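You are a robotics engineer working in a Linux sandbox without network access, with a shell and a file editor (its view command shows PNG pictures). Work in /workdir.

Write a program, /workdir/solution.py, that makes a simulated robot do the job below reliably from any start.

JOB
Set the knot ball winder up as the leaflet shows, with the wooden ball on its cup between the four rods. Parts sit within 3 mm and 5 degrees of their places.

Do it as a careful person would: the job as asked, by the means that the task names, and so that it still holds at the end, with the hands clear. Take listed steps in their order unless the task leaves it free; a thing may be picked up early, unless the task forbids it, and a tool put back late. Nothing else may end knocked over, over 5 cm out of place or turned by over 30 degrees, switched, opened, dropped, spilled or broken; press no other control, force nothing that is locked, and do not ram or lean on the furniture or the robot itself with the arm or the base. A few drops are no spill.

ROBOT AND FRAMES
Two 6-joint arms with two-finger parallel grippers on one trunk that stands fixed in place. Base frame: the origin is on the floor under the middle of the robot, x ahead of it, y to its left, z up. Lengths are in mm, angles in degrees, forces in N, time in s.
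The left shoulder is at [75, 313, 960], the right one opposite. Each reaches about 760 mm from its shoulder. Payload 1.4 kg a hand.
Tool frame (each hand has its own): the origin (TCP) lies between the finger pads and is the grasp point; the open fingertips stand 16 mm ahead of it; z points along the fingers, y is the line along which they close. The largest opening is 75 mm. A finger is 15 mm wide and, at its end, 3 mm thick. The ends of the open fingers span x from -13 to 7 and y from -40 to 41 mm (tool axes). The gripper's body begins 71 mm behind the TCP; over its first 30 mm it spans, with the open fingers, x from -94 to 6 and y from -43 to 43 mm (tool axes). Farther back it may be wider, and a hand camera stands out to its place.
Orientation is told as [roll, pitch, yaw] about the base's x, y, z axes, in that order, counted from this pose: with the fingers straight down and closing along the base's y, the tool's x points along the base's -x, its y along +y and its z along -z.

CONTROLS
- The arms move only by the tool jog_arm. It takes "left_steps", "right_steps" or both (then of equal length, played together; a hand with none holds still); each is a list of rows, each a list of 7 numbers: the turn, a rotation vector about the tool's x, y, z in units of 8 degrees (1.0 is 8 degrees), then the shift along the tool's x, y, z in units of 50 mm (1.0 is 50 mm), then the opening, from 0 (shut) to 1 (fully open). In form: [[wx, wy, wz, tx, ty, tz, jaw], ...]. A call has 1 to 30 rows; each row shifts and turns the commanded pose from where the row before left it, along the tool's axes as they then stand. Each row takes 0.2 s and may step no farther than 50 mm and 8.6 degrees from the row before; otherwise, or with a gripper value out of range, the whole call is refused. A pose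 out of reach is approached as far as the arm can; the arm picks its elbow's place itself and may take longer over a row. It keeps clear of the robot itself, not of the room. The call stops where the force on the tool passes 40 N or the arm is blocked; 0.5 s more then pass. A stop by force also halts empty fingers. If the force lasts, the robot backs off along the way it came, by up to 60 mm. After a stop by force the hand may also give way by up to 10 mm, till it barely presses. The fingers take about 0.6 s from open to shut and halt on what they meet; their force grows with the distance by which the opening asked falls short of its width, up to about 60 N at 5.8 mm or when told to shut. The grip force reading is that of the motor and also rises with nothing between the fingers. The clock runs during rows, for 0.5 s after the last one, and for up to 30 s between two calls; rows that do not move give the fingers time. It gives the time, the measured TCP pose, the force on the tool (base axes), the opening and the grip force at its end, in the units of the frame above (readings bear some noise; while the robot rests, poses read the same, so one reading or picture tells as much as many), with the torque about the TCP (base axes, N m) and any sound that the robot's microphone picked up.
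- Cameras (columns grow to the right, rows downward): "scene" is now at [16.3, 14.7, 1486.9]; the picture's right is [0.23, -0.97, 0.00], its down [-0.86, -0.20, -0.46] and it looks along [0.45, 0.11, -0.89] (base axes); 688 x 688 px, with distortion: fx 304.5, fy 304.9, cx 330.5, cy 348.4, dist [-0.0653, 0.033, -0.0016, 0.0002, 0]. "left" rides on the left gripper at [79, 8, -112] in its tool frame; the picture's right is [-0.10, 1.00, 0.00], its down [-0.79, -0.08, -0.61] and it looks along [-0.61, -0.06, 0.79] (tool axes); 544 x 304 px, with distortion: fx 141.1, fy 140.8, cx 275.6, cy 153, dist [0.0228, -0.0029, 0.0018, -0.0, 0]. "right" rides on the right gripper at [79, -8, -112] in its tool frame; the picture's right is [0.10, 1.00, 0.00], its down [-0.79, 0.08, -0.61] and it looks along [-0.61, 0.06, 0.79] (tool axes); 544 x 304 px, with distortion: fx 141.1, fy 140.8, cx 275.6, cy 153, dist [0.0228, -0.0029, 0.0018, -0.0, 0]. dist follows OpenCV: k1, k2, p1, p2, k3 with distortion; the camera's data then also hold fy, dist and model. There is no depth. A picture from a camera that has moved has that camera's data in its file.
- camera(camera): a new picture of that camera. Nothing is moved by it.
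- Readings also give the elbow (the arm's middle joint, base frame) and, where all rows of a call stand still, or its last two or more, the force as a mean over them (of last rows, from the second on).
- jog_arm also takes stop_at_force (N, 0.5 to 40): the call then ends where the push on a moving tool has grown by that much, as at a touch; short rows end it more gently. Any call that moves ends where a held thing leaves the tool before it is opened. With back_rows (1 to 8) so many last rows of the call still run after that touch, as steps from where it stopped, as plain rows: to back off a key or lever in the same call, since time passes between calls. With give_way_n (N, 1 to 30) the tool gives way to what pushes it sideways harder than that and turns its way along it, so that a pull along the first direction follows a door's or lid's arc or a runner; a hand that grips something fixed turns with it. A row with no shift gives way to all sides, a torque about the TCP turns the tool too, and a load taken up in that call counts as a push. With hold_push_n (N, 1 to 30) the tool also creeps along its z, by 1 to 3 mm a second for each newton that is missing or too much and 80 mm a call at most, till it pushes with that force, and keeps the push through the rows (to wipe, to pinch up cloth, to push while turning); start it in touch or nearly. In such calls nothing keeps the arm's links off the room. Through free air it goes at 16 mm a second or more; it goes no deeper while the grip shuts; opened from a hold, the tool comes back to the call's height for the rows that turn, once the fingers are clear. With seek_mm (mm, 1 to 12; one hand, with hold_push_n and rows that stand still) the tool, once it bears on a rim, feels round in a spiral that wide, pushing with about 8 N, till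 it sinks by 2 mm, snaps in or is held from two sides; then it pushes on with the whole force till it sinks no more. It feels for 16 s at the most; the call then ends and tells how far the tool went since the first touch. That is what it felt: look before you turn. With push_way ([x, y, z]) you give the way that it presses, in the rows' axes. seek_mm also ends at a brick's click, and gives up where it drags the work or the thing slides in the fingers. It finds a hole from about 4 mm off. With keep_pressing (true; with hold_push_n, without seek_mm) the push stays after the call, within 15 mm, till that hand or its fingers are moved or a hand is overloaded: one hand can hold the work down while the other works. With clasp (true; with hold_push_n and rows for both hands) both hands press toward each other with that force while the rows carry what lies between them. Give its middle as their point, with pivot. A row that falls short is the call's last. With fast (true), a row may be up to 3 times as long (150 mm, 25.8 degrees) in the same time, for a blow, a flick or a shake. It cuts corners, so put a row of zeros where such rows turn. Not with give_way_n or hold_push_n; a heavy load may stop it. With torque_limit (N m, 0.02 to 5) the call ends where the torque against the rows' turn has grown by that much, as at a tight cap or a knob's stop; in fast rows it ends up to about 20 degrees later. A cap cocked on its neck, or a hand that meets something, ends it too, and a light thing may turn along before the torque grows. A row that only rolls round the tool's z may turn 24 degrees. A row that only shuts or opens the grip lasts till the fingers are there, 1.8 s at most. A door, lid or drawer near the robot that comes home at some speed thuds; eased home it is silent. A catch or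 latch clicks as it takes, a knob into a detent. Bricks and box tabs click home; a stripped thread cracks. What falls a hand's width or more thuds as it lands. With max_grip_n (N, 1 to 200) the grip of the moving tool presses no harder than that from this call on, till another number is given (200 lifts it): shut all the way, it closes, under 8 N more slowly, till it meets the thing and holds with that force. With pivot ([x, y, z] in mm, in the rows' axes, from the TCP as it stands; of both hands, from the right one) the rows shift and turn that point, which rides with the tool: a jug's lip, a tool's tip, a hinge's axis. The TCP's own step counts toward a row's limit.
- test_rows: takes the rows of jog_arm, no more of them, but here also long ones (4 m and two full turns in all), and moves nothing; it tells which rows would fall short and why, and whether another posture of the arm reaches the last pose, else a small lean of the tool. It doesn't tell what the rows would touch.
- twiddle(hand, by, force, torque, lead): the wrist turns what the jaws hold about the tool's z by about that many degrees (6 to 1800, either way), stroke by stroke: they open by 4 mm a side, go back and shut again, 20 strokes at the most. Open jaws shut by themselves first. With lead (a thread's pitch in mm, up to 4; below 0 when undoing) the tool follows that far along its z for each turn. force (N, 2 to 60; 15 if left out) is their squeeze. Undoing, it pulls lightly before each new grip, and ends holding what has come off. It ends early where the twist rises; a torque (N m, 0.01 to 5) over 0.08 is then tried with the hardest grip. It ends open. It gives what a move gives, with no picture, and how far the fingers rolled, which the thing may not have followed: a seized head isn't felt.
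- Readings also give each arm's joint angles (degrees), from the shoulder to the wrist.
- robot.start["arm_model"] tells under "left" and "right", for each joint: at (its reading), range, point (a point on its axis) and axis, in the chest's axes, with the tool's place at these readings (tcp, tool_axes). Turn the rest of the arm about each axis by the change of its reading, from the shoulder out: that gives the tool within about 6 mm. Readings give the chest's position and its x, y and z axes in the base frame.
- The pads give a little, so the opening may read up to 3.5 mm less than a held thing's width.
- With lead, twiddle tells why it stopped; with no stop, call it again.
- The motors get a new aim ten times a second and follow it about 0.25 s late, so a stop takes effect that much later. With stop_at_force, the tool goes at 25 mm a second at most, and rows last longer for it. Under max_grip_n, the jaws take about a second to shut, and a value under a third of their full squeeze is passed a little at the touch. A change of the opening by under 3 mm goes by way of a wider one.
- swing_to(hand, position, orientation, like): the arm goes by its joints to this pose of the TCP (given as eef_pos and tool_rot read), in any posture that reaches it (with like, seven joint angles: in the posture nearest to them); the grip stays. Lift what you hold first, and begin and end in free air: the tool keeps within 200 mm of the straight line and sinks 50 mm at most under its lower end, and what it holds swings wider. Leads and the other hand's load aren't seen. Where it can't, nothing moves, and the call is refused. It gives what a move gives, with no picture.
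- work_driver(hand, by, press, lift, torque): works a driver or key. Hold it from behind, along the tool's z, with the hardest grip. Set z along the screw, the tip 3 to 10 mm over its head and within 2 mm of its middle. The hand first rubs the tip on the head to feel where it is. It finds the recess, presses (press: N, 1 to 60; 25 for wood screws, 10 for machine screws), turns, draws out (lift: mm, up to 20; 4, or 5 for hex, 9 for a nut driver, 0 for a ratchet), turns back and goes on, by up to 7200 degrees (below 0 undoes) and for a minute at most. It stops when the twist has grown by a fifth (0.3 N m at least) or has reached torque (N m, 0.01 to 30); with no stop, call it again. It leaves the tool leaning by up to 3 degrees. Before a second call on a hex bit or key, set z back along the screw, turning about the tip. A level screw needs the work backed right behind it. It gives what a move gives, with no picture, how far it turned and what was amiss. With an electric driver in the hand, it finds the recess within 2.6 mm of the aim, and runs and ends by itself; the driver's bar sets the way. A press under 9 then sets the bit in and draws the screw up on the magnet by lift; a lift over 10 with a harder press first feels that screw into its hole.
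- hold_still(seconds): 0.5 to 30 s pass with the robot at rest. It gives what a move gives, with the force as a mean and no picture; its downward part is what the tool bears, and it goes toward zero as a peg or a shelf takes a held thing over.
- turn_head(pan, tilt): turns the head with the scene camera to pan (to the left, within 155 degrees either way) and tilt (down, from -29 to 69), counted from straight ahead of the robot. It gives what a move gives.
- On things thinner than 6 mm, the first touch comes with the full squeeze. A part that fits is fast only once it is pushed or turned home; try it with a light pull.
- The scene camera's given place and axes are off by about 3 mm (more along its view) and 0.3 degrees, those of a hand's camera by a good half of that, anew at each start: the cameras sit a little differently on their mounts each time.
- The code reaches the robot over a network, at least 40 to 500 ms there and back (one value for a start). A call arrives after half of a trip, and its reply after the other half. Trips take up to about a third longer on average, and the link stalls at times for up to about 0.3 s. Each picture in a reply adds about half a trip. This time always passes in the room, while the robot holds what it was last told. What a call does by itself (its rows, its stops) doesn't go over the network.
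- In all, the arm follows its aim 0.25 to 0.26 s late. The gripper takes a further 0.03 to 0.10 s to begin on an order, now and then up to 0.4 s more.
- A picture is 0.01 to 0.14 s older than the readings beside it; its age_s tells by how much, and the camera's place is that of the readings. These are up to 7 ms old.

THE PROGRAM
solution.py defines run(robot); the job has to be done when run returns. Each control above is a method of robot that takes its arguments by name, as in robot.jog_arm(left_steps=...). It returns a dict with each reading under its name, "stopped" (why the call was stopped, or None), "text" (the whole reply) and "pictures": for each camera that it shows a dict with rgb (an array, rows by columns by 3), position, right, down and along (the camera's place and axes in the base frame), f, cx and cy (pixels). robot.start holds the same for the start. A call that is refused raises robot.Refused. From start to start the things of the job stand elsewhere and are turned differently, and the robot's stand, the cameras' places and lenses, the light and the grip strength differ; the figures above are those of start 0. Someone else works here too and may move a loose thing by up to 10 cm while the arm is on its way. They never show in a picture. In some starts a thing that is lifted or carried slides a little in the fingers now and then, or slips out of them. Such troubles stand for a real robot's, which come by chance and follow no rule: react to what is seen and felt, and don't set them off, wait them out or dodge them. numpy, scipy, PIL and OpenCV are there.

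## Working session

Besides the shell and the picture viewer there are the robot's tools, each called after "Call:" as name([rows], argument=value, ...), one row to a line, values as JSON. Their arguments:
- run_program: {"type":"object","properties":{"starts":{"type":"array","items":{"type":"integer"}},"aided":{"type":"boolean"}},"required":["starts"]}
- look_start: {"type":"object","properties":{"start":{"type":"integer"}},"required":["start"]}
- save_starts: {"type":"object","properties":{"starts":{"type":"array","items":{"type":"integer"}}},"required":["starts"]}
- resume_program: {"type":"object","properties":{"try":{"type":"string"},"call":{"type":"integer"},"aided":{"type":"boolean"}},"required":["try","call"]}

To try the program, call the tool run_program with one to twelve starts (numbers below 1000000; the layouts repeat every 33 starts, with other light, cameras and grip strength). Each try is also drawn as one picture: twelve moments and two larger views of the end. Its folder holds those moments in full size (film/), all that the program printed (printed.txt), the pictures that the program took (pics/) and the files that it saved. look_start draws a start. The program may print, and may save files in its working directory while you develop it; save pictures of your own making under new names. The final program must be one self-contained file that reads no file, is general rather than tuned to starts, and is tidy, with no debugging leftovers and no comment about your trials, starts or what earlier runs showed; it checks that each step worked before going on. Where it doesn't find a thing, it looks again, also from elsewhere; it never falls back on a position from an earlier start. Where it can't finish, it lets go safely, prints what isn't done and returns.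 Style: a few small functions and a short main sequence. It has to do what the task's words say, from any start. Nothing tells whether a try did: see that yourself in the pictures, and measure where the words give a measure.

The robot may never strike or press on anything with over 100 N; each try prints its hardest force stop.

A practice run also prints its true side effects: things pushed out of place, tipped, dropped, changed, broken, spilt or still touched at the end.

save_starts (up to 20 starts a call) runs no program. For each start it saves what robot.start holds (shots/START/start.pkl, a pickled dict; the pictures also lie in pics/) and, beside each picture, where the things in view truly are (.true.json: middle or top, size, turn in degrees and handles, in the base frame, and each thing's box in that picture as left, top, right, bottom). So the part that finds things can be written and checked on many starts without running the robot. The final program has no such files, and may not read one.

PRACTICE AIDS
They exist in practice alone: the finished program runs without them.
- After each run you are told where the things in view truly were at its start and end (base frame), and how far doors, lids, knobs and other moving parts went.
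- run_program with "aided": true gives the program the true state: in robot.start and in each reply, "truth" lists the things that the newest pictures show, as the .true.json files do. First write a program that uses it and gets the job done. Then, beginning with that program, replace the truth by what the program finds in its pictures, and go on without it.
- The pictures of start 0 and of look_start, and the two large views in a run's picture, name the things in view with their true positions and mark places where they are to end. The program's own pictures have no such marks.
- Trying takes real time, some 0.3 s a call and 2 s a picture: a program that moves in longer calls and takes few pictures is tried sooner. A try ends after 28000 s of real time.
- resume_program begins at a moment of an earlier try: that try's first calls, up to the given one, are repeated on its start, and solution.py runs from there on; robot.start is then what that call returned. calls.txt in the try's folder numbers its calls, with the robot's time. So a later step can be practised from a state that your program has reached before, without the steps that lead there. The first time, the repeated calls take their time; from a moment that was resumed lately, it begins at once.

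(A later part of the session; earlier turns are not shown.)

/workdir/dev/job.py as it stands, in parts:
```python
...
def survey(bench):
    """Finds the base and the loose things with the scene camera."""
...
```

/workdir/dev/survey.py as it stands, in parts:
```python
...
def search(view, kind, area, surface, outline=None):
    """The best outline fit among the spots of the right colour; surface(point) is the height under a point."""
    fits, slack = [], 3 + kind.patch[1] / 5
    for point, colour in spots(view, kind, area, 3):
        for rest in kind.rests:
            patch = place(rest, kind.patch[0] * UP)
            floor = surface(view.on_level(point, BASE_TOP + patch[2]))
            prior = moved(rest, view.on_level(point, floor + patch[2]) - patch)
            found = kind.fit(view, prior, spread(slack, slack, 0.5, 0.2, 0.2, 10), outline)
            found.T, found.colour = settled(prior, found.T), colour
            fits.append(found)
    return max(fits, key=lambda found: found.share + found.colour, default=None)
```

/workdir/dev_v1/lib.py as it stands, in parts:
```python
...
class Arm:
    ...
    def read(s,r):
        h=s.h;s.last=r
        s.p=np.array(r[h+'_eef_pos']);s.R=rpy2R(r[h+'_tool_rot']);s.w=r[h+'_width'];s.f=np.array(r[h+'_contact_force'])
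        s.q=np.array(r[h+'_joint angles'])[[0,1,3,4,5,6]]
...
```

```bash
    def move(self, *targets, pace=25.0):
        self.arm.move(*map(self.tool, targets), pace=pace)
        if not self.in_hand():
            raise Trouble(f"the {self.kind.name} has slipped from the hand")

    def settle(self, T):
        self.arm.settle(self.tool(T), self.held(self.arm.error)[:3, 3], 0.9)

    def watch(self, slack):
        """Measures the thing from the side and from its own hand; tells whether the side view showed it."""
        bench, arm = self.bench, self.arm
        own, side = look(bench, arm), look(bench, bench.other(arm))
        arm.error_cov[18:, 18:] += spread(*slack)
        seen = arm.observe(toward(bench, side, self.kind, self.T), self.kind,
                           lambda e: arm.true_pose(arm.q, e) @ self.held(e), 0.3)
        arm.observe(toward(bench, own, self.kind, self.T), self.kind,
                    lambda e: own.T @ np.linalg.inv(own.mount) @ self.held(e), 0.3)
        dbg.watched(self)  #D
        return seen


def pick_up(bench, arm, kind, start, tool):
    """Goes down to the thing in stages, looking at each, then grips and lifts it."""
    source = BLOCK if kind is ROD and bench.stock else kind
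    within, tool = (np.linalg.inv(bench.loose[source]) @ T for T in (start, tool))
    arm.opening = kind.grip[1] + 20
    target = bench.loose[source] @ tool
    arm.move(moved(target, [0, 0, max(CLEAR_Z - target[2, 3], 60)]), pace=40)
    cov = spread(8, 8, 5 if kind is BALL else 1, 0.3, 0.3, 3)
    for rise in (60, 25, 0, 0):
        cov = locate(bench, arm, source, cov)
        target = bench.loose[source] @ tool
        if arm.T[2, 3] > target[2, 3] + rise + 10:
            arm.move(moved(target, [0, 0, rise + 10]), moved(target, [0, 0, rise]), pace=20 if rise else 8)
    arm.settle(target, PAD, 1.5)
    arm.grip(0)
    print(f"  #{bench.robot.n} gripped {arm.width}")  #D
    if abs(arm.width + 1.5 - kind.grip[1]) > 3.5:
        raise Trouble(f"the fingers have missed the {kind.name}")
    bench.load = load = Load(bench, arm, kind, bench.loose[source] @ within)
    if source is BLOCK:
        bench.stock.remove(np.linalg.norm(SLOTS - within[:3, 3], axis=1).argmin())
    else:
        del bench.loose[kind]
    load.move(*[moved(load.T, [0, 0, z]) for z in (5, 10, 15, 20, 25, 35, 50 if kind is ROD else 40)])
    return load


def carry(load, goal):
    """Takes the thing to this pose by the lowest way that is clear."""
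    tools, held = [load.arm.T, load.tool(goal)], load.held(load.arm.error)
    points = np.vstack([place(held, np.vstack(load.kind.shells)), hand_points(load.kind.grip[1])])
    lowest = max(tool[2, 3] for tool in tools)
    for z in lowest + np.arange(0, 140, 10):
        ends = [moved(tool, [0, 0, z - tool[2, 3]]) for tool in tools]
        swept = np.array([place(T, points) for T in line(*ends, 10, 5)])
        if load.bench.room(swept) > 12 and swept[..., 2].min() > TABLE_Z + 15:
            break
    print(f"  carry {z - lowest:.0f} higher")  #D
    load.move(*[T @ held for T in ends], goal)


def hindrance(bench, eye, point):
    """How much rods and ball overlap this point as seen from the eye."""
    ahead, cost = level(bearing(point - eye)), 0
    for kind, T in bench.things():
        beyond, beside = (T[:3, 3] - point) @ ahead, (T[:3, 3] - point) @ np.cross(UP, ahead)
        if kind in (ROD, BALL) and -170 < beyond < 70:
            cost += np.clip((kind.grip[1] / 2 + 10 - abs(beside)) / 5, 0, 2) * (1.5 if beyond < 0 else 0.5)
    return cost


def stand_by(bench, load, goal):
    """Brings the idle hand to where its camera sees the goal from the side."""
    arm, point, holder = bench.other(load.arm), goal[:3, 3], load.tool(goal)
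    busy = cKDTree(np.vstack([place(T, hand_points(load.kind.grip[1] + 10)) for T in (holder, load.arm.T, moved(holder, 50 * UP))]))

    def gap(tool):
        return busy.query(place(tool, hand_points(20)))[0].min()

    options = []
    for facing in arm.heading(point) + np.arange(-60, 61, 12):
        for far, height in [(190, 85), (190, 125), (190, 170), (230, 100), (230, 150), (230, 200)]:
            eye = np.r_[(point - far * level(facing))[:2], BASE_TOP + height]
            cost = hindrance(bench, eye, point) + 8 * np.cos(np.radians(facing - lean_of(holder)[0])) ** 2 + far / 30
            cost += ((np.degrees(np.arctan2(eye[2] - point[2] - PEG, far)) - 28) / 12) ** 2
            for aside in (-40, 40):
                R = leaning(facing + aside, 77 - np.degrees(np.arctan2(height, 0.75 * far)))
                tool = pose(eye - R @ LENS, R)
                total = cost + 0.3 * strain(bench, arm, tool, 20, margin=30)
                if total < np.inf:
                    options.append((total + (max(0, 45 - gap(tool)) / 10) ** 2, tool, facing, aside, far, height))
    for cost, tool, *rest in sorted(options, key=lambda option: option[0]):
        above = moved(tool, [0, 0, max(0, CLEAR_Z - tool[2, 3])])
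        if min(map(gap, [*line(arm.T, above, 30, 10), tool])) > 22 and arm.reaches(tool, CLEAR_Z):
            print(f"  stand by cost {cost:.1f} across {rest[0] - lean_of(holder)[0]:.0f} gap {gap(tool):.0f} hind {hindrance(bench, place(tool, LENS), point):.1f}", rest[1:])  #D
            arm.opening, bench.watcher = 20, arm
            arm.move(above, tool, pace=35)
            return


def hover(load, T):
    """Holds the thing at this pose, as both cameras see it."""
    load.move(moved(T, [0, 0, 5]), T, pace=7)
    for _ in range(3):
        load.watch(NEXT_LOOK)
        if np.linalg.norm(step_to(load.T, T)[:3] * [1, 1, 0.35]) < 1:
            return
        load.settle(T)


def press(load, goal):
    """Pushes lightly toward the goal for as long as the thing sinks; tells whether it is home."""
    for _ in range(6):
        z = load.T[2, 3]
        load.move(moved(goal, [0, 0, z - 6 - goal[2, 3]]), pace=3)
        if load.T[2, 3] > z - 1.5:
            break
    load.watch(NEXT_LOOK)
    print("  pressed", step_to(goal, load.T), load.arm.force)  #D
    return load.T[2, 3] < goal[2, 3] + 3.5


def insert(load, goal, outward):
    """Tries in a spiral till the pegs enter their holes, leaning outward to spare the ball, then pushes home."""
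    lean, entry = np.cross(UP, outward), goal[2, 3] + PEG
    for trial in range(30):
        aside = 0.8 * np.sqrt(max(0, trial % 15 - 1)) * level(bearing(outward) + 137.5 * (trial - 2))
        aim = moved(goal, np.r_[aside + PEG * UP, 5 * lean])
        hover(load, moved(aim, [0, 0, 4]))
        before = step_to(moved(goal, [0, 0, PEG]), load.T)[:3]  #D
        load.move(moved(aim, [0, 0, -6]), pace=2.5)
        print(f"  #{load.bench.robot.n} peck {trial}", before, step_to(moved(goal, [0, 0, PEG]), load.T)[:3], load.arm.force)  #D
        if load.T[2, 3] < entry - 2 and press(load, moved(goal, np.r_[0, 0, 0, 1.5 * lean])):
            return
        load.move(moved(load.T, 1.5 * outward + (entry + 8 - load.T[2, 3]) * UP), pace=4)
        if trial % 5 == 4:
            load.watch(FIRST_LOOK)
    raise Trouble(f"the {load.kind.name} doesn't go in")


def set_down(load, goal):
    load.move(moved(goal, [0, 0, 7]), pace=10)
    load.move(moved(goal, [0, 0, -3]), pace=2.5)
    print("  set down", step_to(goal, load.T), load.arm.force)  #D


def let_go(bench):
    arm, kind = bench.load.arm, bench.load.kind
    arm.move(arm.T)
    arm.grip(kind.grip[1] + (20 if kind in (POST, BALL) else 10))
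    bench.load = None
    arm.rise(arm.T[2, 3] + 35, pace=8)


def free_spots(bench):
    """Places on the table near a shoulder, the roomiest first, each with the heading from that shoulder."""
    inside, options = cv2.erode(np.uint8(bench.table), disc(110), borderValue=0), []
    for point in GRID[::10, ::10][inside[::10, ::10] > 0]:
        arm = min(bench.arms, key=lambda arm: arm.span(point))
        room = bench.room(point + (TABLE_Z + np.array([[10], [60]])) * UP)
        options.append((abs(arm.span(point) - 340) + 2 * max(0, 110 - room), point + TABLE_Z * UP, arm.heading(point)))
    return [option[1:] for option in sorted(options, key=lambda option: option[0])]


def bring_near(bench, kind, start):
    """Lays a fallen thing where a hand can take it so as to stand it up."""
    for point, heading in free_spots(bench)[:12:3]:
        rest = moved(kind.rests[1], point - place(kind.rests[1], kind.grip[0] * UP) * [1, 1, 0])
        goals = [pose(point) @ spun(np.eye(4), heading + aside) @ pose(-point) @ rest for aside in range(-105, 106, 15)]
        way = plan(bench, kind, [start], goals)
        if way:
            load = pick_up(bench, way[0], kind, *way[1:3])
            carry(load, moved(way[3], [0, 0, 30]))
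            set_down(load, way[3])
            let_go(bench)
            return
    raise Trouble(f"no hand can take the fallen {kind.name}")


def in_place(bench, views, kind, T):
    """Whether one of the views shows the thing at this pose."""
    fits = [kind.fit(toward(bench, view, kind, T), T, spread(1.5, 1.5, 1.5, 1, 1, 1)) for view in views]
    dbg.inspected(bench, views, kind, T, fits)  #D
    return True


def do_step(bench, step, doubt):
    kind, offset = STEPS[step]
    goal, outward = bench.base @ pose(offset), bench.base[:3, :3] @ unit(offset * [1, 1, 0])
    survey(bench)
    source = BLOCK if kind is ROD and bench.stock else kind
    if doubt or source not in bench.loose or lies(bench.loose[source]):
        look_closer(bench, source)
        park(bench)
    starts = bench.rods() if source is BLOCK else [bench.loose[kind]]
    way = plan(bench, kind, starts, [spun(goal, yaw) for yaw in range(0, 360, 90 if kind is KEEPER else 10)])
    if way is None and lies(starts[0]):
        return bring_near(bench, kind, starts[0])
    if way is None:
        raise Trouble(f"no hand can carry the {kind.name} to its place")
    arm, start, tool, goal = way
    load = pick_up(bench, arm, kind, start, tool)
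    carry(load, moved(goal, 22 * outward + UP * (25 if kind is BALL else 40)))
    stand_by(bench, load, goal)
    if not load.watch(FIRST_LOOK):
        load.watch(2 * FIRST_LOOK)
    if kind is BALL:
        hover(load, moved(goal, [0, 0, 7]))
        set_down(load, goal)
    else:
        insert(load, goal, outward)
    let_go(bench)
    bench.placed[step] = kind, goal
    views = [look(bench, arm) for arm in bench.arms]
    for done, thing in list(bench.placed.items()):
        if (done > 0 or step == 0) and not in_place(bench, views, *thing):
            del bench.placed[done]
            raise Trouble(f"the {thing[0].name} isn't in its place")


def back_off(bench):
    """Frees the hands after a failed step; what is still held is put down on a free place."""
    load = bench.load
    if load and load.in_hand():
        load.move(moved(load.T, [0, 0, 25]), pace=6)
        bench.other(load.arm).park()
        point = min(free_spots(bench)[:40], key=lambda spot: load.arm.span(spot[0]))[0]
        goal = spun(load.T, load.arm.heading(point) - lean_of(load.arm.T)[0])
        goal = moved(goal, point - goal[:3, 3])
        goal = moved(goal, [0, 0, TABLE_Z - place(goal, np.vstack(load.kind.shells))[:, 2].min()])
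        carry(load, moved(goal, [0, 0, 30]))
        set_down(load, goal)
        let_go(bench)
    bench.load = None
    for arm in bench.arms:
        if arm.opening == 0:
            arm.grip(min(75, arm.width + 20))
    park(bench)


def prepare(bench):
    for pan, tilt in [(0, 58), (15, 52), (-15, 64)]:
        try:
            bench.robot.turn_head(pan=pan, tilt=tilt)
            bench.base = None
            survey(bench)
            for arm in bench.arms:
                arm.forget()
                calibrate(bench, arm)
                arm.park()
            return
        except Trouble as trouble:
            print(trouble)
    raise Trouble("the base wasn't found")


def run(robot):
    bench, troubles, doubt = Bench(robot), 0, False
    prepare(bench)
    while len(bench.placed) < len(STEPS) and troubles < 6:
        step = min(set(range(len(STEPS))) - set(bench.placed))
        try:
            print("STEP", STEPS[step][0].name)  #D
            do_step(bench, step, doubt)
            doubt = False
        except Trouble as trouble:
            print("TROUBLE", trouble)
            troubles, doubt = troubles + 1, True
            back_off(bench)
    park(bench)
E
python3 - <<'E'
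s=open('/workdir/dev/job.py').read()
s=s.replace("self.base = self.table = self.load = None","self.base = self.table = self.load = self.watcher = None")
open('/workdir/dev/job.py','w').write(s)
s=open('/workdir/dev/arm.py').read()
s=s.replace('''        self.error, self.error_cov = np.zeros(24), np.diag(ERROR_SIGMA ** 2)
        self.q = self.zero
''','''        self.forget()
        self.q = self.zero
''').replace('''        self.command, self.opening = self.read, 75.0
        self.calibrated = self.parked = False
''','''        self.command, self.opening, self.parked = self.read, 75.0, False

    def forget(self):
        self.error, self.error_cov, self.calibrated = np.zeros(24), np.diag(ERROR_SIGMA ** 2), False
''')
open('/workdir/dev/arm.py','w').write(s)
E
cat > dev/dbg.py <<'E'
from core import *
N={'rod':'winding rod','ball':'wooden ball','keeper':'keeper plate'}
MID={'rod':58,'cup post':21,'ball':0,'keeper':13,'rod block':-11,'ball rest':6,'base':0}
OFF=np.zeros(3)
def true(robot,kind,T):
    if not getattr(robot,'truth',None):return ''
    p=place(T,MID[kind.name]*UP);c=[t for t in robot.truth if t['name']==N.get(kind.name,kind.name)]
    if not c:return '-'
    t=min(c,key=lambda t:np.linalg.norm(p-t['centre']));return f"err {p-t['centre']-OFF} tilt {np.degrees(np.arccos(min(1,T[2,2]))):.0f}/{t.get('tilt')}"
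def keep(robot,view,name,items):
    import ov
    try: cv2.imwrite(f'o{robot.n:03d}_{name}.jpg',ov.draw(view,items,sc=4))
    except Exception as e: pass
def seen(b,view,kind,f):
    if b.base is not None: OFF[:2]=(b.base[:2,3]-[-5,15]+25)%50-25
    print(f'    #{b.robot.n} seen {kind.name}',None if f is None else f'{f.share:.2f} {f.colour:.2f} {true(b.robot,kind,f.T)}')
def located(b,view,kind,T,f):
    print(f'   #{b.robot.n} locate {kind.name} {f.share:.2f}/{f.count}',step_to(T,f.T)[[0,1,2,5]],true(b.robot,kind,f.T))
    keep(b.robot,view,'loc',[(b.outline(kind),f.T)])
LAST=[]
def observed(arm,view,kind,prior,f,good):
    cam='left' if view.mount[1,3]>0 else 'right'
    if kind is BASE: LAST.append(f'b{f.share:.2f}/{f.count}')
    else: LAST.append(f'{"own" if cam==arm.hand else "side"} {f.share:.2f}/{f.count} {step_to(prior,f.T)[:5]}')
    print(f'     #{arm.robot.n} obs {cam} {kind.name} {f.share:.2f}/{f.count}',step_to(prior,f.T))
    keep(arm.robot,view,f'{kind.name[:3]}_{cam}',[(kind.outline,f.T)])
def watched(l):
    print(f'   #{l.bench.robot.n} watch',*LAST[-4:],true(l.bench.robot,l.kind,l.T))
def planned(kind,cost,arm,tool,end):
    f=lambda T:f'{(lean_of(T)[0]-arm.heading(T[:3,3])+180)%360-180:.0f}/{lean_of(T)[1]:.0f} R{arm.span(T[:3,3]):.0f}'
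    print(f'  plan {kind.name} {arm.hand} cost {cost:.1f} pick {f(tool)} put {f(end)}')
def inspected(b,views,kind,T,fits):
    print(f'   #{b.robot.n} inspect {kind.name}',*[f'{f.share:.2f}/{f.count} {step_to(T,f.T)[:3]}' for f in fits],true(b.robot,kind,T))
E
cat > solution.py <<'E'
import sys;sys.path.insert(0,'/workdir/dev')
import harness, job
def run(robot): harness.launch(job.run, robot)
E
cat > /tmp/t4.py <<'E'
import sys,time;sys.path.insert(0,'/workdir/dev')
from job import *
import harness,ov
np.set_printoptions(precision=1,suppress=True)
for d,n in (('017_start3',28),('018_start8',28),('018_start15',19)):
    r=harness.Replay('/workdir/runs/'+d);b=Bench(r)
    class R:
        n=0;truth=r.log[n][2]['truth']
        def camera(s,camera): return r.full(n)
        def test_rows(s,**k): return {'text':'ok'}
    b.robot=R()
    for a in b.arms:a.robot=b.robot;a.parked=True;a.take(r.log[18][2]);a.command=a.read
    t=time.time();survey(b);print(time.time()-t)
    for kind,off in STEPS[:3]+STEPS[-1:]:
        t=time.time();goal=b.base@pose(off)
        w=plan(b,kind,b.rods() if kind is ROD else [b.loose[kind]],[spun(goal,y) for y in range(0,360,90 if kind is KEEPER else 10)]);print(w is None,round(time.time()-t,1))
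    print(free_spots(b)[:12:3])
E
python3 /tmp/t4.py
```

```text
    #0 seen base 0.91 0.50 -
    #0 seen rod block 0.61 0.46 err [-0.2  0.8 -0.1] tilt 0/0
    #0 seen keeper 0.67 0.50 err [ 0.9  0.6 -0. ] tilt 0/0
    #0 seen cup post 0.87 0.16 err [-34.   82.6 -13. ] tilt 79/0
    #0 seen ball rest 0.53 0.45 err [ 0.5 -1.6  0. ] tilt 0/0
    #0 seen ball 0.55 0.46 err [-0.3 -0.9 -0. ] tilt 0/0
10.562047243118286
  plan cup post left cost 14.0 pick -46/-15 R270 put 0/64 R433
False 0.6
  plan ball right cost 2.7 pick 2/25 R515 put -3/25 R459
False 1.6
  plan rod left cost 2.1 pick -0/25 R406 put 0/25 R462
False 4.0
  plan keeper left cost 2.6 pick -5/25 R518 put 0/25 R437
False 1.5
[(array([ 400., -300.,  740.]), np.float64(-0.012806538352095793)), (array([ 400., -340.,  740.]), np.float64(-6.722077130729663)), (array([ 380., -260.,  740.]), np.float64(7.1111776618307125)), (array([ 380., -300.,  740.]), np.float64(-0.013606896947479727))]
    #0 seen base 0.92 0.48 -
    #0 seen rod block 0.65 0.44 err [ 0.1  0.7 -0. ] tilt 0/0
    #0 seen keeper 0.75 0.57 err [-0.3 -1.7 -0. ] tilt 0/0
    #0 seen cup post 0.89 0.25 err [-53.   54.9 -13. ] tilt 79/0
    #0 seen ball rest 0.52 0.38 err [-0.2 -1.8  0. ] tilt 0/0
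    #0 seen ball 0.71 0.40 err [-0.5 -1.3 -0. ] tilt 0/0
11.580087423324585
True 0.1
  plan ball right cost 2.1 pick 1/25 R379 put -5/25 R465
False 1.9
  plan rod left cost 2.6 pick 0/30 R389 put 1/30 R529
False 5.3
  plan keeper right cost 2.6 pick -24/25 R342 put 15/25 R465
False 1.6
[(array([400., 320., 740.]), np.float64(3.3716783686699814)), (array([400., 300., 740.]), np.float64(0.004045835900990096)), (array([420., 300., 740.]), np.float64(0.0038209922926405633)), (array([400., 280., 740.]), np.float64(-3.3636146188225142))]
    #0 seen base 0.93 0.44 -
    #0 seen rod block 0.62 0.35 err [ 0.1  0.5 -0.1] tilt 0/0
    #0 seen keeper 0.71 0.46 err [ 1.  -0.2 -0. ] tilt 0/0
    #0 seen cup post 0.95 0.41 err [ 0.7  2.4 -0. ] tilt 0/0
    #0 seen ball rest 0.60 0.46 err [ 0.8 -1.   0. ] tilt 0/0
    #0 seen ball 0.75 0.45 err [ 0.9 -1.  -0. ] tilt 0/0
13.335338830947876
  plan cup post left cost 1.2 pick 1/25 R281 put 0/25 R362
False 1.3
  plan ball right cost 1.2 pick 4/25 R238 put -4/25 R392
False 2.1
  plan rod left cost 1.1 pick -2/25 R224 put -0/25 R387
False 6.2
  plan keeper right cost 1.9 pick -7/25 R416 put 6/25 R392
False 2.2
[(array([ 400., -320.,  740.]), np.float64(-3.3928307010019094)), (array([ 380., -340.,  740.]), np.float64(-7.148967223857697)), (array([ 420., -320.,  740.]), np.float64(-3.2049115792622414)), (array([ 400., -280.,  740.]), np.float64(3.3337724685159014))]
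```

```bash
cd /workdir; sed -e 's/^for d,n in .*/for d,n in (("018_start15",19),):/' /tmp/t4.py > /tmp/t5.py; python3 -m cProfile -s cumtime /tmp/t5.py | grep -E "core.py|job.py|survey.py|numeric.py.*cross" | head -24 | cut -c1-110
```

```text
        1    0.000    0.000   14.982   14.982 job.py:57(survey)
        6    0.007    0.001   14.914    2.486 job.py:47(search)
        6    0.002    0.000   14.890    2.482 survey.py:65(search)
       55    0.031    0.001   14.306    0.260 core.py:292(fit)
       55    3.070    0.056   14.255    0.259 core.py:400(fit)
        4    0.077    0.019   11.268    2.817 job.py:177(plan)
     7488    0.050    0.000    9.147    0.001 job.py:152(strain)
     3761    0.121    0.000    9.033    0.002 job.py:36(room)
    38260    2.296    0.000    8.575    0.000 core.py:283(distance)
      440    0.333    0.001    6.102    0.014 core.py:374(snap)
      440    0.002    0.000    5.367    0.012 core.py:413(<genexpr>)
     1815    0.177    0.000    4.724    0.003 core.py:349(traced)
    66540    0.303    0.000    3.580    0.000 job.py:169(answer)
     2448    0.003    0.000    2.890    0.001 job.py:179(<lambda>)
      792    0.011    0.000    2.598    0.003 job.py:30(stocked)
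     3760    0.657    0.000    2.383    0.001 core.py:143(sample)
     1815    2.042    0.001    2.043    0.001 core.py:363(signed)
     3597    0.484    0.000    2.018    0.001 core.py:221(outline)
     3168    0.019    0.000    1.882    0.001 core.py:189(shifted)
     3168    0.025    0.000    1.810    0.001 core.py:247(standing_rod_outline)
       14    0.010    0.001    1.269    0.091 job.py:144(grasps)
    20562    0.379    0.000    1.193    0.000 numeric.py:1556(cross)
     5040    0.047    0.000    1.125    0.000 job.py:137(grasp)
    10791    0.253    0.000    1.021    0.000 core.py:224(rows)
```

```bash
cd /workdir; python3 - <<'E'
s=open('dev/survey.py').read()
s=s.replace("""            fits.append(found)
""","""            fits.append(found)
        if max(found.share for found in fits) > 0.6:
            break
""")
open('dev/survey.py','w').write(s)
E
```

```text
(no output)
```

Call:
run_program(starts=[3,8,13,14,15], aided=true)

```text
start 3: the program ran to its end; ended at 503 s after 336 calls; force stops 0; side effects: none; picture: runs/020_start3/film.png
truly, at the start (base frame, mm): winding rod middle [514.0, 194.0, 805.0], turned -118.0 degrees; winding rod middle [491.0, 152.0, 805.0], turned -118.0 degrees; winding rod middle [471.0, 217.0, 805.0], turned -118.0 degrees; winding rod middle [449.0, 174.0, 805.0], turned -118.0 degrees; cup post middle [337.0, 136.0, 761.0], turned -14.0 degrees; wooden ball middle [518.0, -61.0, 759.0], turned 146.0 degrees; keeper plate middle [526.0, 68.0, 753.0], turned -171.0 degrees; rod block middle [460.0, 196.0, 751.0], turned -118.0 degrees; ball rest middle [455.0, -135.0, 746.0], turned -90.0 degrees; leaflet middle [682.0, -87.0, 873.0], turned -88.0 degrees
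truly, at the end (base frame, mm): winding rod middle [377.0, 33.0, 805.0], turned -149.0 degrees; winding rod middle [377.0, -3.0, 805.0], turned -120.0 degrees; winding rod middle [413.0, 33.0, 805.0], turned -100.0 degrees; winding rod middle [413.0, -3.0, 805.0], turned -140.0 degrees; wooden ball middle [395.0, 15.0, 806.0], turned 156.0 degrees; keeper plate middle [395.0, 14.0, 861.0], turned -180.0 degrees; rod block middle [459.0, 195.0, 751.0], turned -119.0 degrees; ball rest middle [455.0, -135.0, 746.0], turned -90.0 degrees
real 439s cpu 99s

start 8: the program ran to its end; ended at 553 s after 402 calls; force stops 0; side effects: none; picture: runs/020_start8/film.png
truly, at the start (base frame, mm): winding rod middle [487.0, 194.0, 805.0], turned -85.0 degrees; winding rod middle [491.0, 146.0, 805.0], turned -85.0 degrees; winding rod middle [439.0, 190.0, 805.0], turned -85.0 degrees; winding rod middle [443.0, 142.0, 805.0], turned -85.0 degrees; cup post middle [589.0, -17.0, 761.0], turned -180.0 degrees; wooden ball middle [423.0, -180.0, 759.0], turned 103.0 degrees; keeper plate middle [405.0, -279.0, 753.0], turned -161.0 degrees; cord end fuser cord middle [379.0, 641.0, 760.0]; ball rest middle [505.0, -185.0, 746.0], turned -90.0 degrees; fuser plunger middle [230.0, 800.0, 886.0], slid to -0.0 (shut 0.0, open 22.0); rod block middle [441.0, 166.0, 751.0], turned -85.0 degrees; cord end fuser middle [300.0, 800.0, 813.0], turned 180.0 degrees; fuser power key middle [375.0, 830.0, 792.0], slid to -0.0 (shut 0.0, open 2.0)
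truly, at the end (base frame, mm): winding rod middle [427.0, -53.0, 805.0], turned -169.0 degrees; winding rod middle [427.0, -17.0, 805.0], turned -110.0 degrees; winding rod middle [463.0, -53.0, 805.0], turned -110.0 degrees; winding rod middle [463.0, -17.0, 805.0], turned -50.0 degrees; cup post middle [445.0, -35.0, 768.0], turned -179.0 degrees; wooden ball middle [445.0, -35.0, 806.0], turned 118.0 degrees; keeper plate middle [445.0, -35.0, 861.0], turned -90.0 degrees; rod block middle [440.0, 164.0, 751.0], turned -86.0 degrees; ball rest middle [505.0, -185.0, 746.0], turned -90.0 degrees
truly, parts that move: fuser plunger slides from 0 (shut) to 22 (open) mm: -0 at the start, -0 to -0 on the way, -0 at the end; fuser power key slides from 0 (shut) to 2 (open) mm: -0 at the start, -0 to -0 on the way, -0 at the end
real 488s cpu 101s

start 13: the program ran to its end; ended at 479 s after 345 calls; force stops 0; side effects: none; picture: runs/020_start13/film.png
truly, at the start (base frame, mm): winding rod middle [510.0, 186.0, 805.0], turned -100.0 degrees; winding rod middle [502.0, 139.0, 805.0], turned -100.0 degrees; winding rod middle [463.0, 194.0, 805.0], turned -100.0 degrees; winding rod middle [455.0, 147.0, 805.0], turned -100.0 degrees; cup post middle [495.0, -105.0, 761.0], turned -164.0 degrees; wooden ball middle [392.0, -239.0, 767.0], turned -85.0 degrees; keeper plate middle [480.0, -180.0, 753.0], turned -27.0 degrees; cord end fuser cord middle [379.0, 641.0, 760.0]; ball rest middle [392.0, -239.0, 746.0], turned -85.0 degrees; fuser plunger middle [230.0, 800.0, 886.0], slid to -0.0 (shut 0.0, open 22.0); cord end fuser middle [300.0, 800.0, 813.0], turned 180.0 degrees; rod block middle [459.0, 170.0, 751.0], turned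 -100.0 degrees; fuser power key middle [375.0, 830.0, 792.0], slid to -0.0 (shut 0.0, open 2.0)
truly, at the end (base frame, mm): winding rod middle [463.0, -17.0, 805.0], turned -79.0 degrees; winding rod middle [427.0, -54.0, 805.0], turned -102.0 degrees; winding rod middle [419.0, 295.0, 798.0], turned -80.0 degrees; winding rod middle [463.0, -54.0, 805.0], turned -120.0 degrees; cup post middle [445.0, -35.0, 768.0], turned -134.0 degrees; wooden ball middle [445.0, -35.0, 806.0], turned -78.0 degrees; keeper plate middle [480.0, -180.0, 753.0], turned -27.0 degrees; rod block middle [457.0, 169.0, 751.0], turned -100.0 degrees; ball rest middle [394.0, -242.0, 746.0], turned -89.0 degrees; leaflet middle [754.0, -50.0, 873.0], turned -99.0 degrees
truly, parts that move: fuser plunger slides from 0 (shut) to 22 (open) mm: -0 at the start, -0 to -0 on the way, -0 at the end; fuser power key slides from 0 (shut) to 2 (open) mm: -0 at the start, -0 to -0 on the way, -0 at the end
real 411s cpu 110s e 67, in search
    fits, slack = [], 3 + kind.patch[1] / 5
                          ~~~~~~~~~~^^^
TypeError: 'NoneType' object is not subscriptable

start 14: the program ran to its end; ended at 452 s after 387 calls; force stops 0; side effects: none; picture: runs/020_start14/film.png
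truly, at the start (base frame, mm): winding rod middle [560.0, 94.0, 805.0], turned -115.0 degrees; winding rod middle [540.0, 51.0, 805.0], turned -115.0 degrees; winding rod middle [517.0, 115.0, 805.0], turned -115.0 degrees; winding rod middle [496.0, 71.0, 805.0], turned -115.0 degrees; cup post middle [382.0, -195.0, 761.0], turned 65.0 degrees; wooden ball middle [563.0, -174.0, 759.0], turned 179.0 degrees; keeper plate middle [462.0, -381.0, 753.0], turned 98.0 degrees; cord end fuser plug middle [380.0, 503.0, 830.0], turned 180.0 degrees; cord end fuser cord middle [379.0, 591.0, 760.0]; ball rest middle [505.0, -235.0, 746.0], turned -90.0 degrees; cord end fuser middle [300.0, 750.0, 813.0], turned 180.0 degrees; fuser power key middle [375.0, 780.0, 792.0], slid to -0.0 (shut 0.0, open 2.0); rod block middle [506.0, 93.0, 751.0], turned -115.0 degrees
truly, at the end (base frame, mm): winding rod middle [427.0, -67.0, 805.0], turned -130.0 degrees; winding rod middle [463.0, -67.0, 805.0], turned -140.0 degrees; winding rod middle [427.0, -103.0, 805.0], turned -120.0 degrees; winding rod middle [463.0, -103.0, 805.0], turned -130.0 degrees; cup post middle [445.0, -85.0, 768.0], turned 74.0 degrees; wooden ball middle [445.0, -85.0, 806.0], turned -161.0 degrees; keeper plate middle [445.0, -85.0, 861.0], turned -180.0 degrees; ball rest middle [505.0, -235.0, 746.0], turned -90.0 degrees; cord end fuser cord middle [379.0, 591.0, 760.0]; rod block middle [504.0, 92.0, 751.0], turned -115.0 degrees
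truly, parts that move: fuser power key slides from 0 (shut) to 2 (open) mm: -0 at the start, -0 to -0 on the way, -0 at the end
real 422s cpu 96s

start 15: the program ran to its end; ended at 511 s after 338 calls; force stops 0; side effects: none; picture: runs/020_start15/film.png
truly, at the start (base frame, mm): winding rod middle [311.0, 185.0, 805.0], turned -99.0 degrees; winding rod middle [304.0, 138.0, 805.0], turned -99.0 degrees; winding rod middle [264.0, 193.0, 805.0], turned -99.0 degrees; winding rod middle [256.0, 145.0, 805.0], turned -99.0 degrees; cup post middle [341.0, 337.0, 761.0], turned -91.0 degrees; wooden ball middle [292.0, -235.0, 759.0], turned -132.0 degrees; keeper plate middle [395.0, -52.0, 753.0], turned -121.0 degrees; rod block middle [260.0, 169.0, 751.0], turned -99.0 degrees; ball rest middle [355.0, -135.0, 746.0], turned -90.0 degrees; leaflet middle [614.0, -54.0, 873.0], turned -87.0 degrees
truly, at the end (base frame, mm): winding rod middle [277.0, 33.0, 805.0], turned -130.0 degrees; winding rod middle [277.0, -3.0, 805.0], turned -110.0 degrees; winding rod middle [313.0, -3.0, 805.0], turned -121.0 degrees; winding rod middle [313.0, 33.0, 805.0], turned -110.0 degrees; cup post middle [295.0, 15.0, 768.0], turned -150.0 degrees; wooden ball middle [295.0, 15.0, 806.0], turned -112.0 degrees; keeper plate middle [295.0, 15.0, 861.0], turned -90.0 degrees; rod block middle [259.0, 168.0, 751.0], turned -100.0 degrees; ball rest middle [355.0, -135.0, 746.0], turned -90.0 degrees
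real 434s cpu 95s
```

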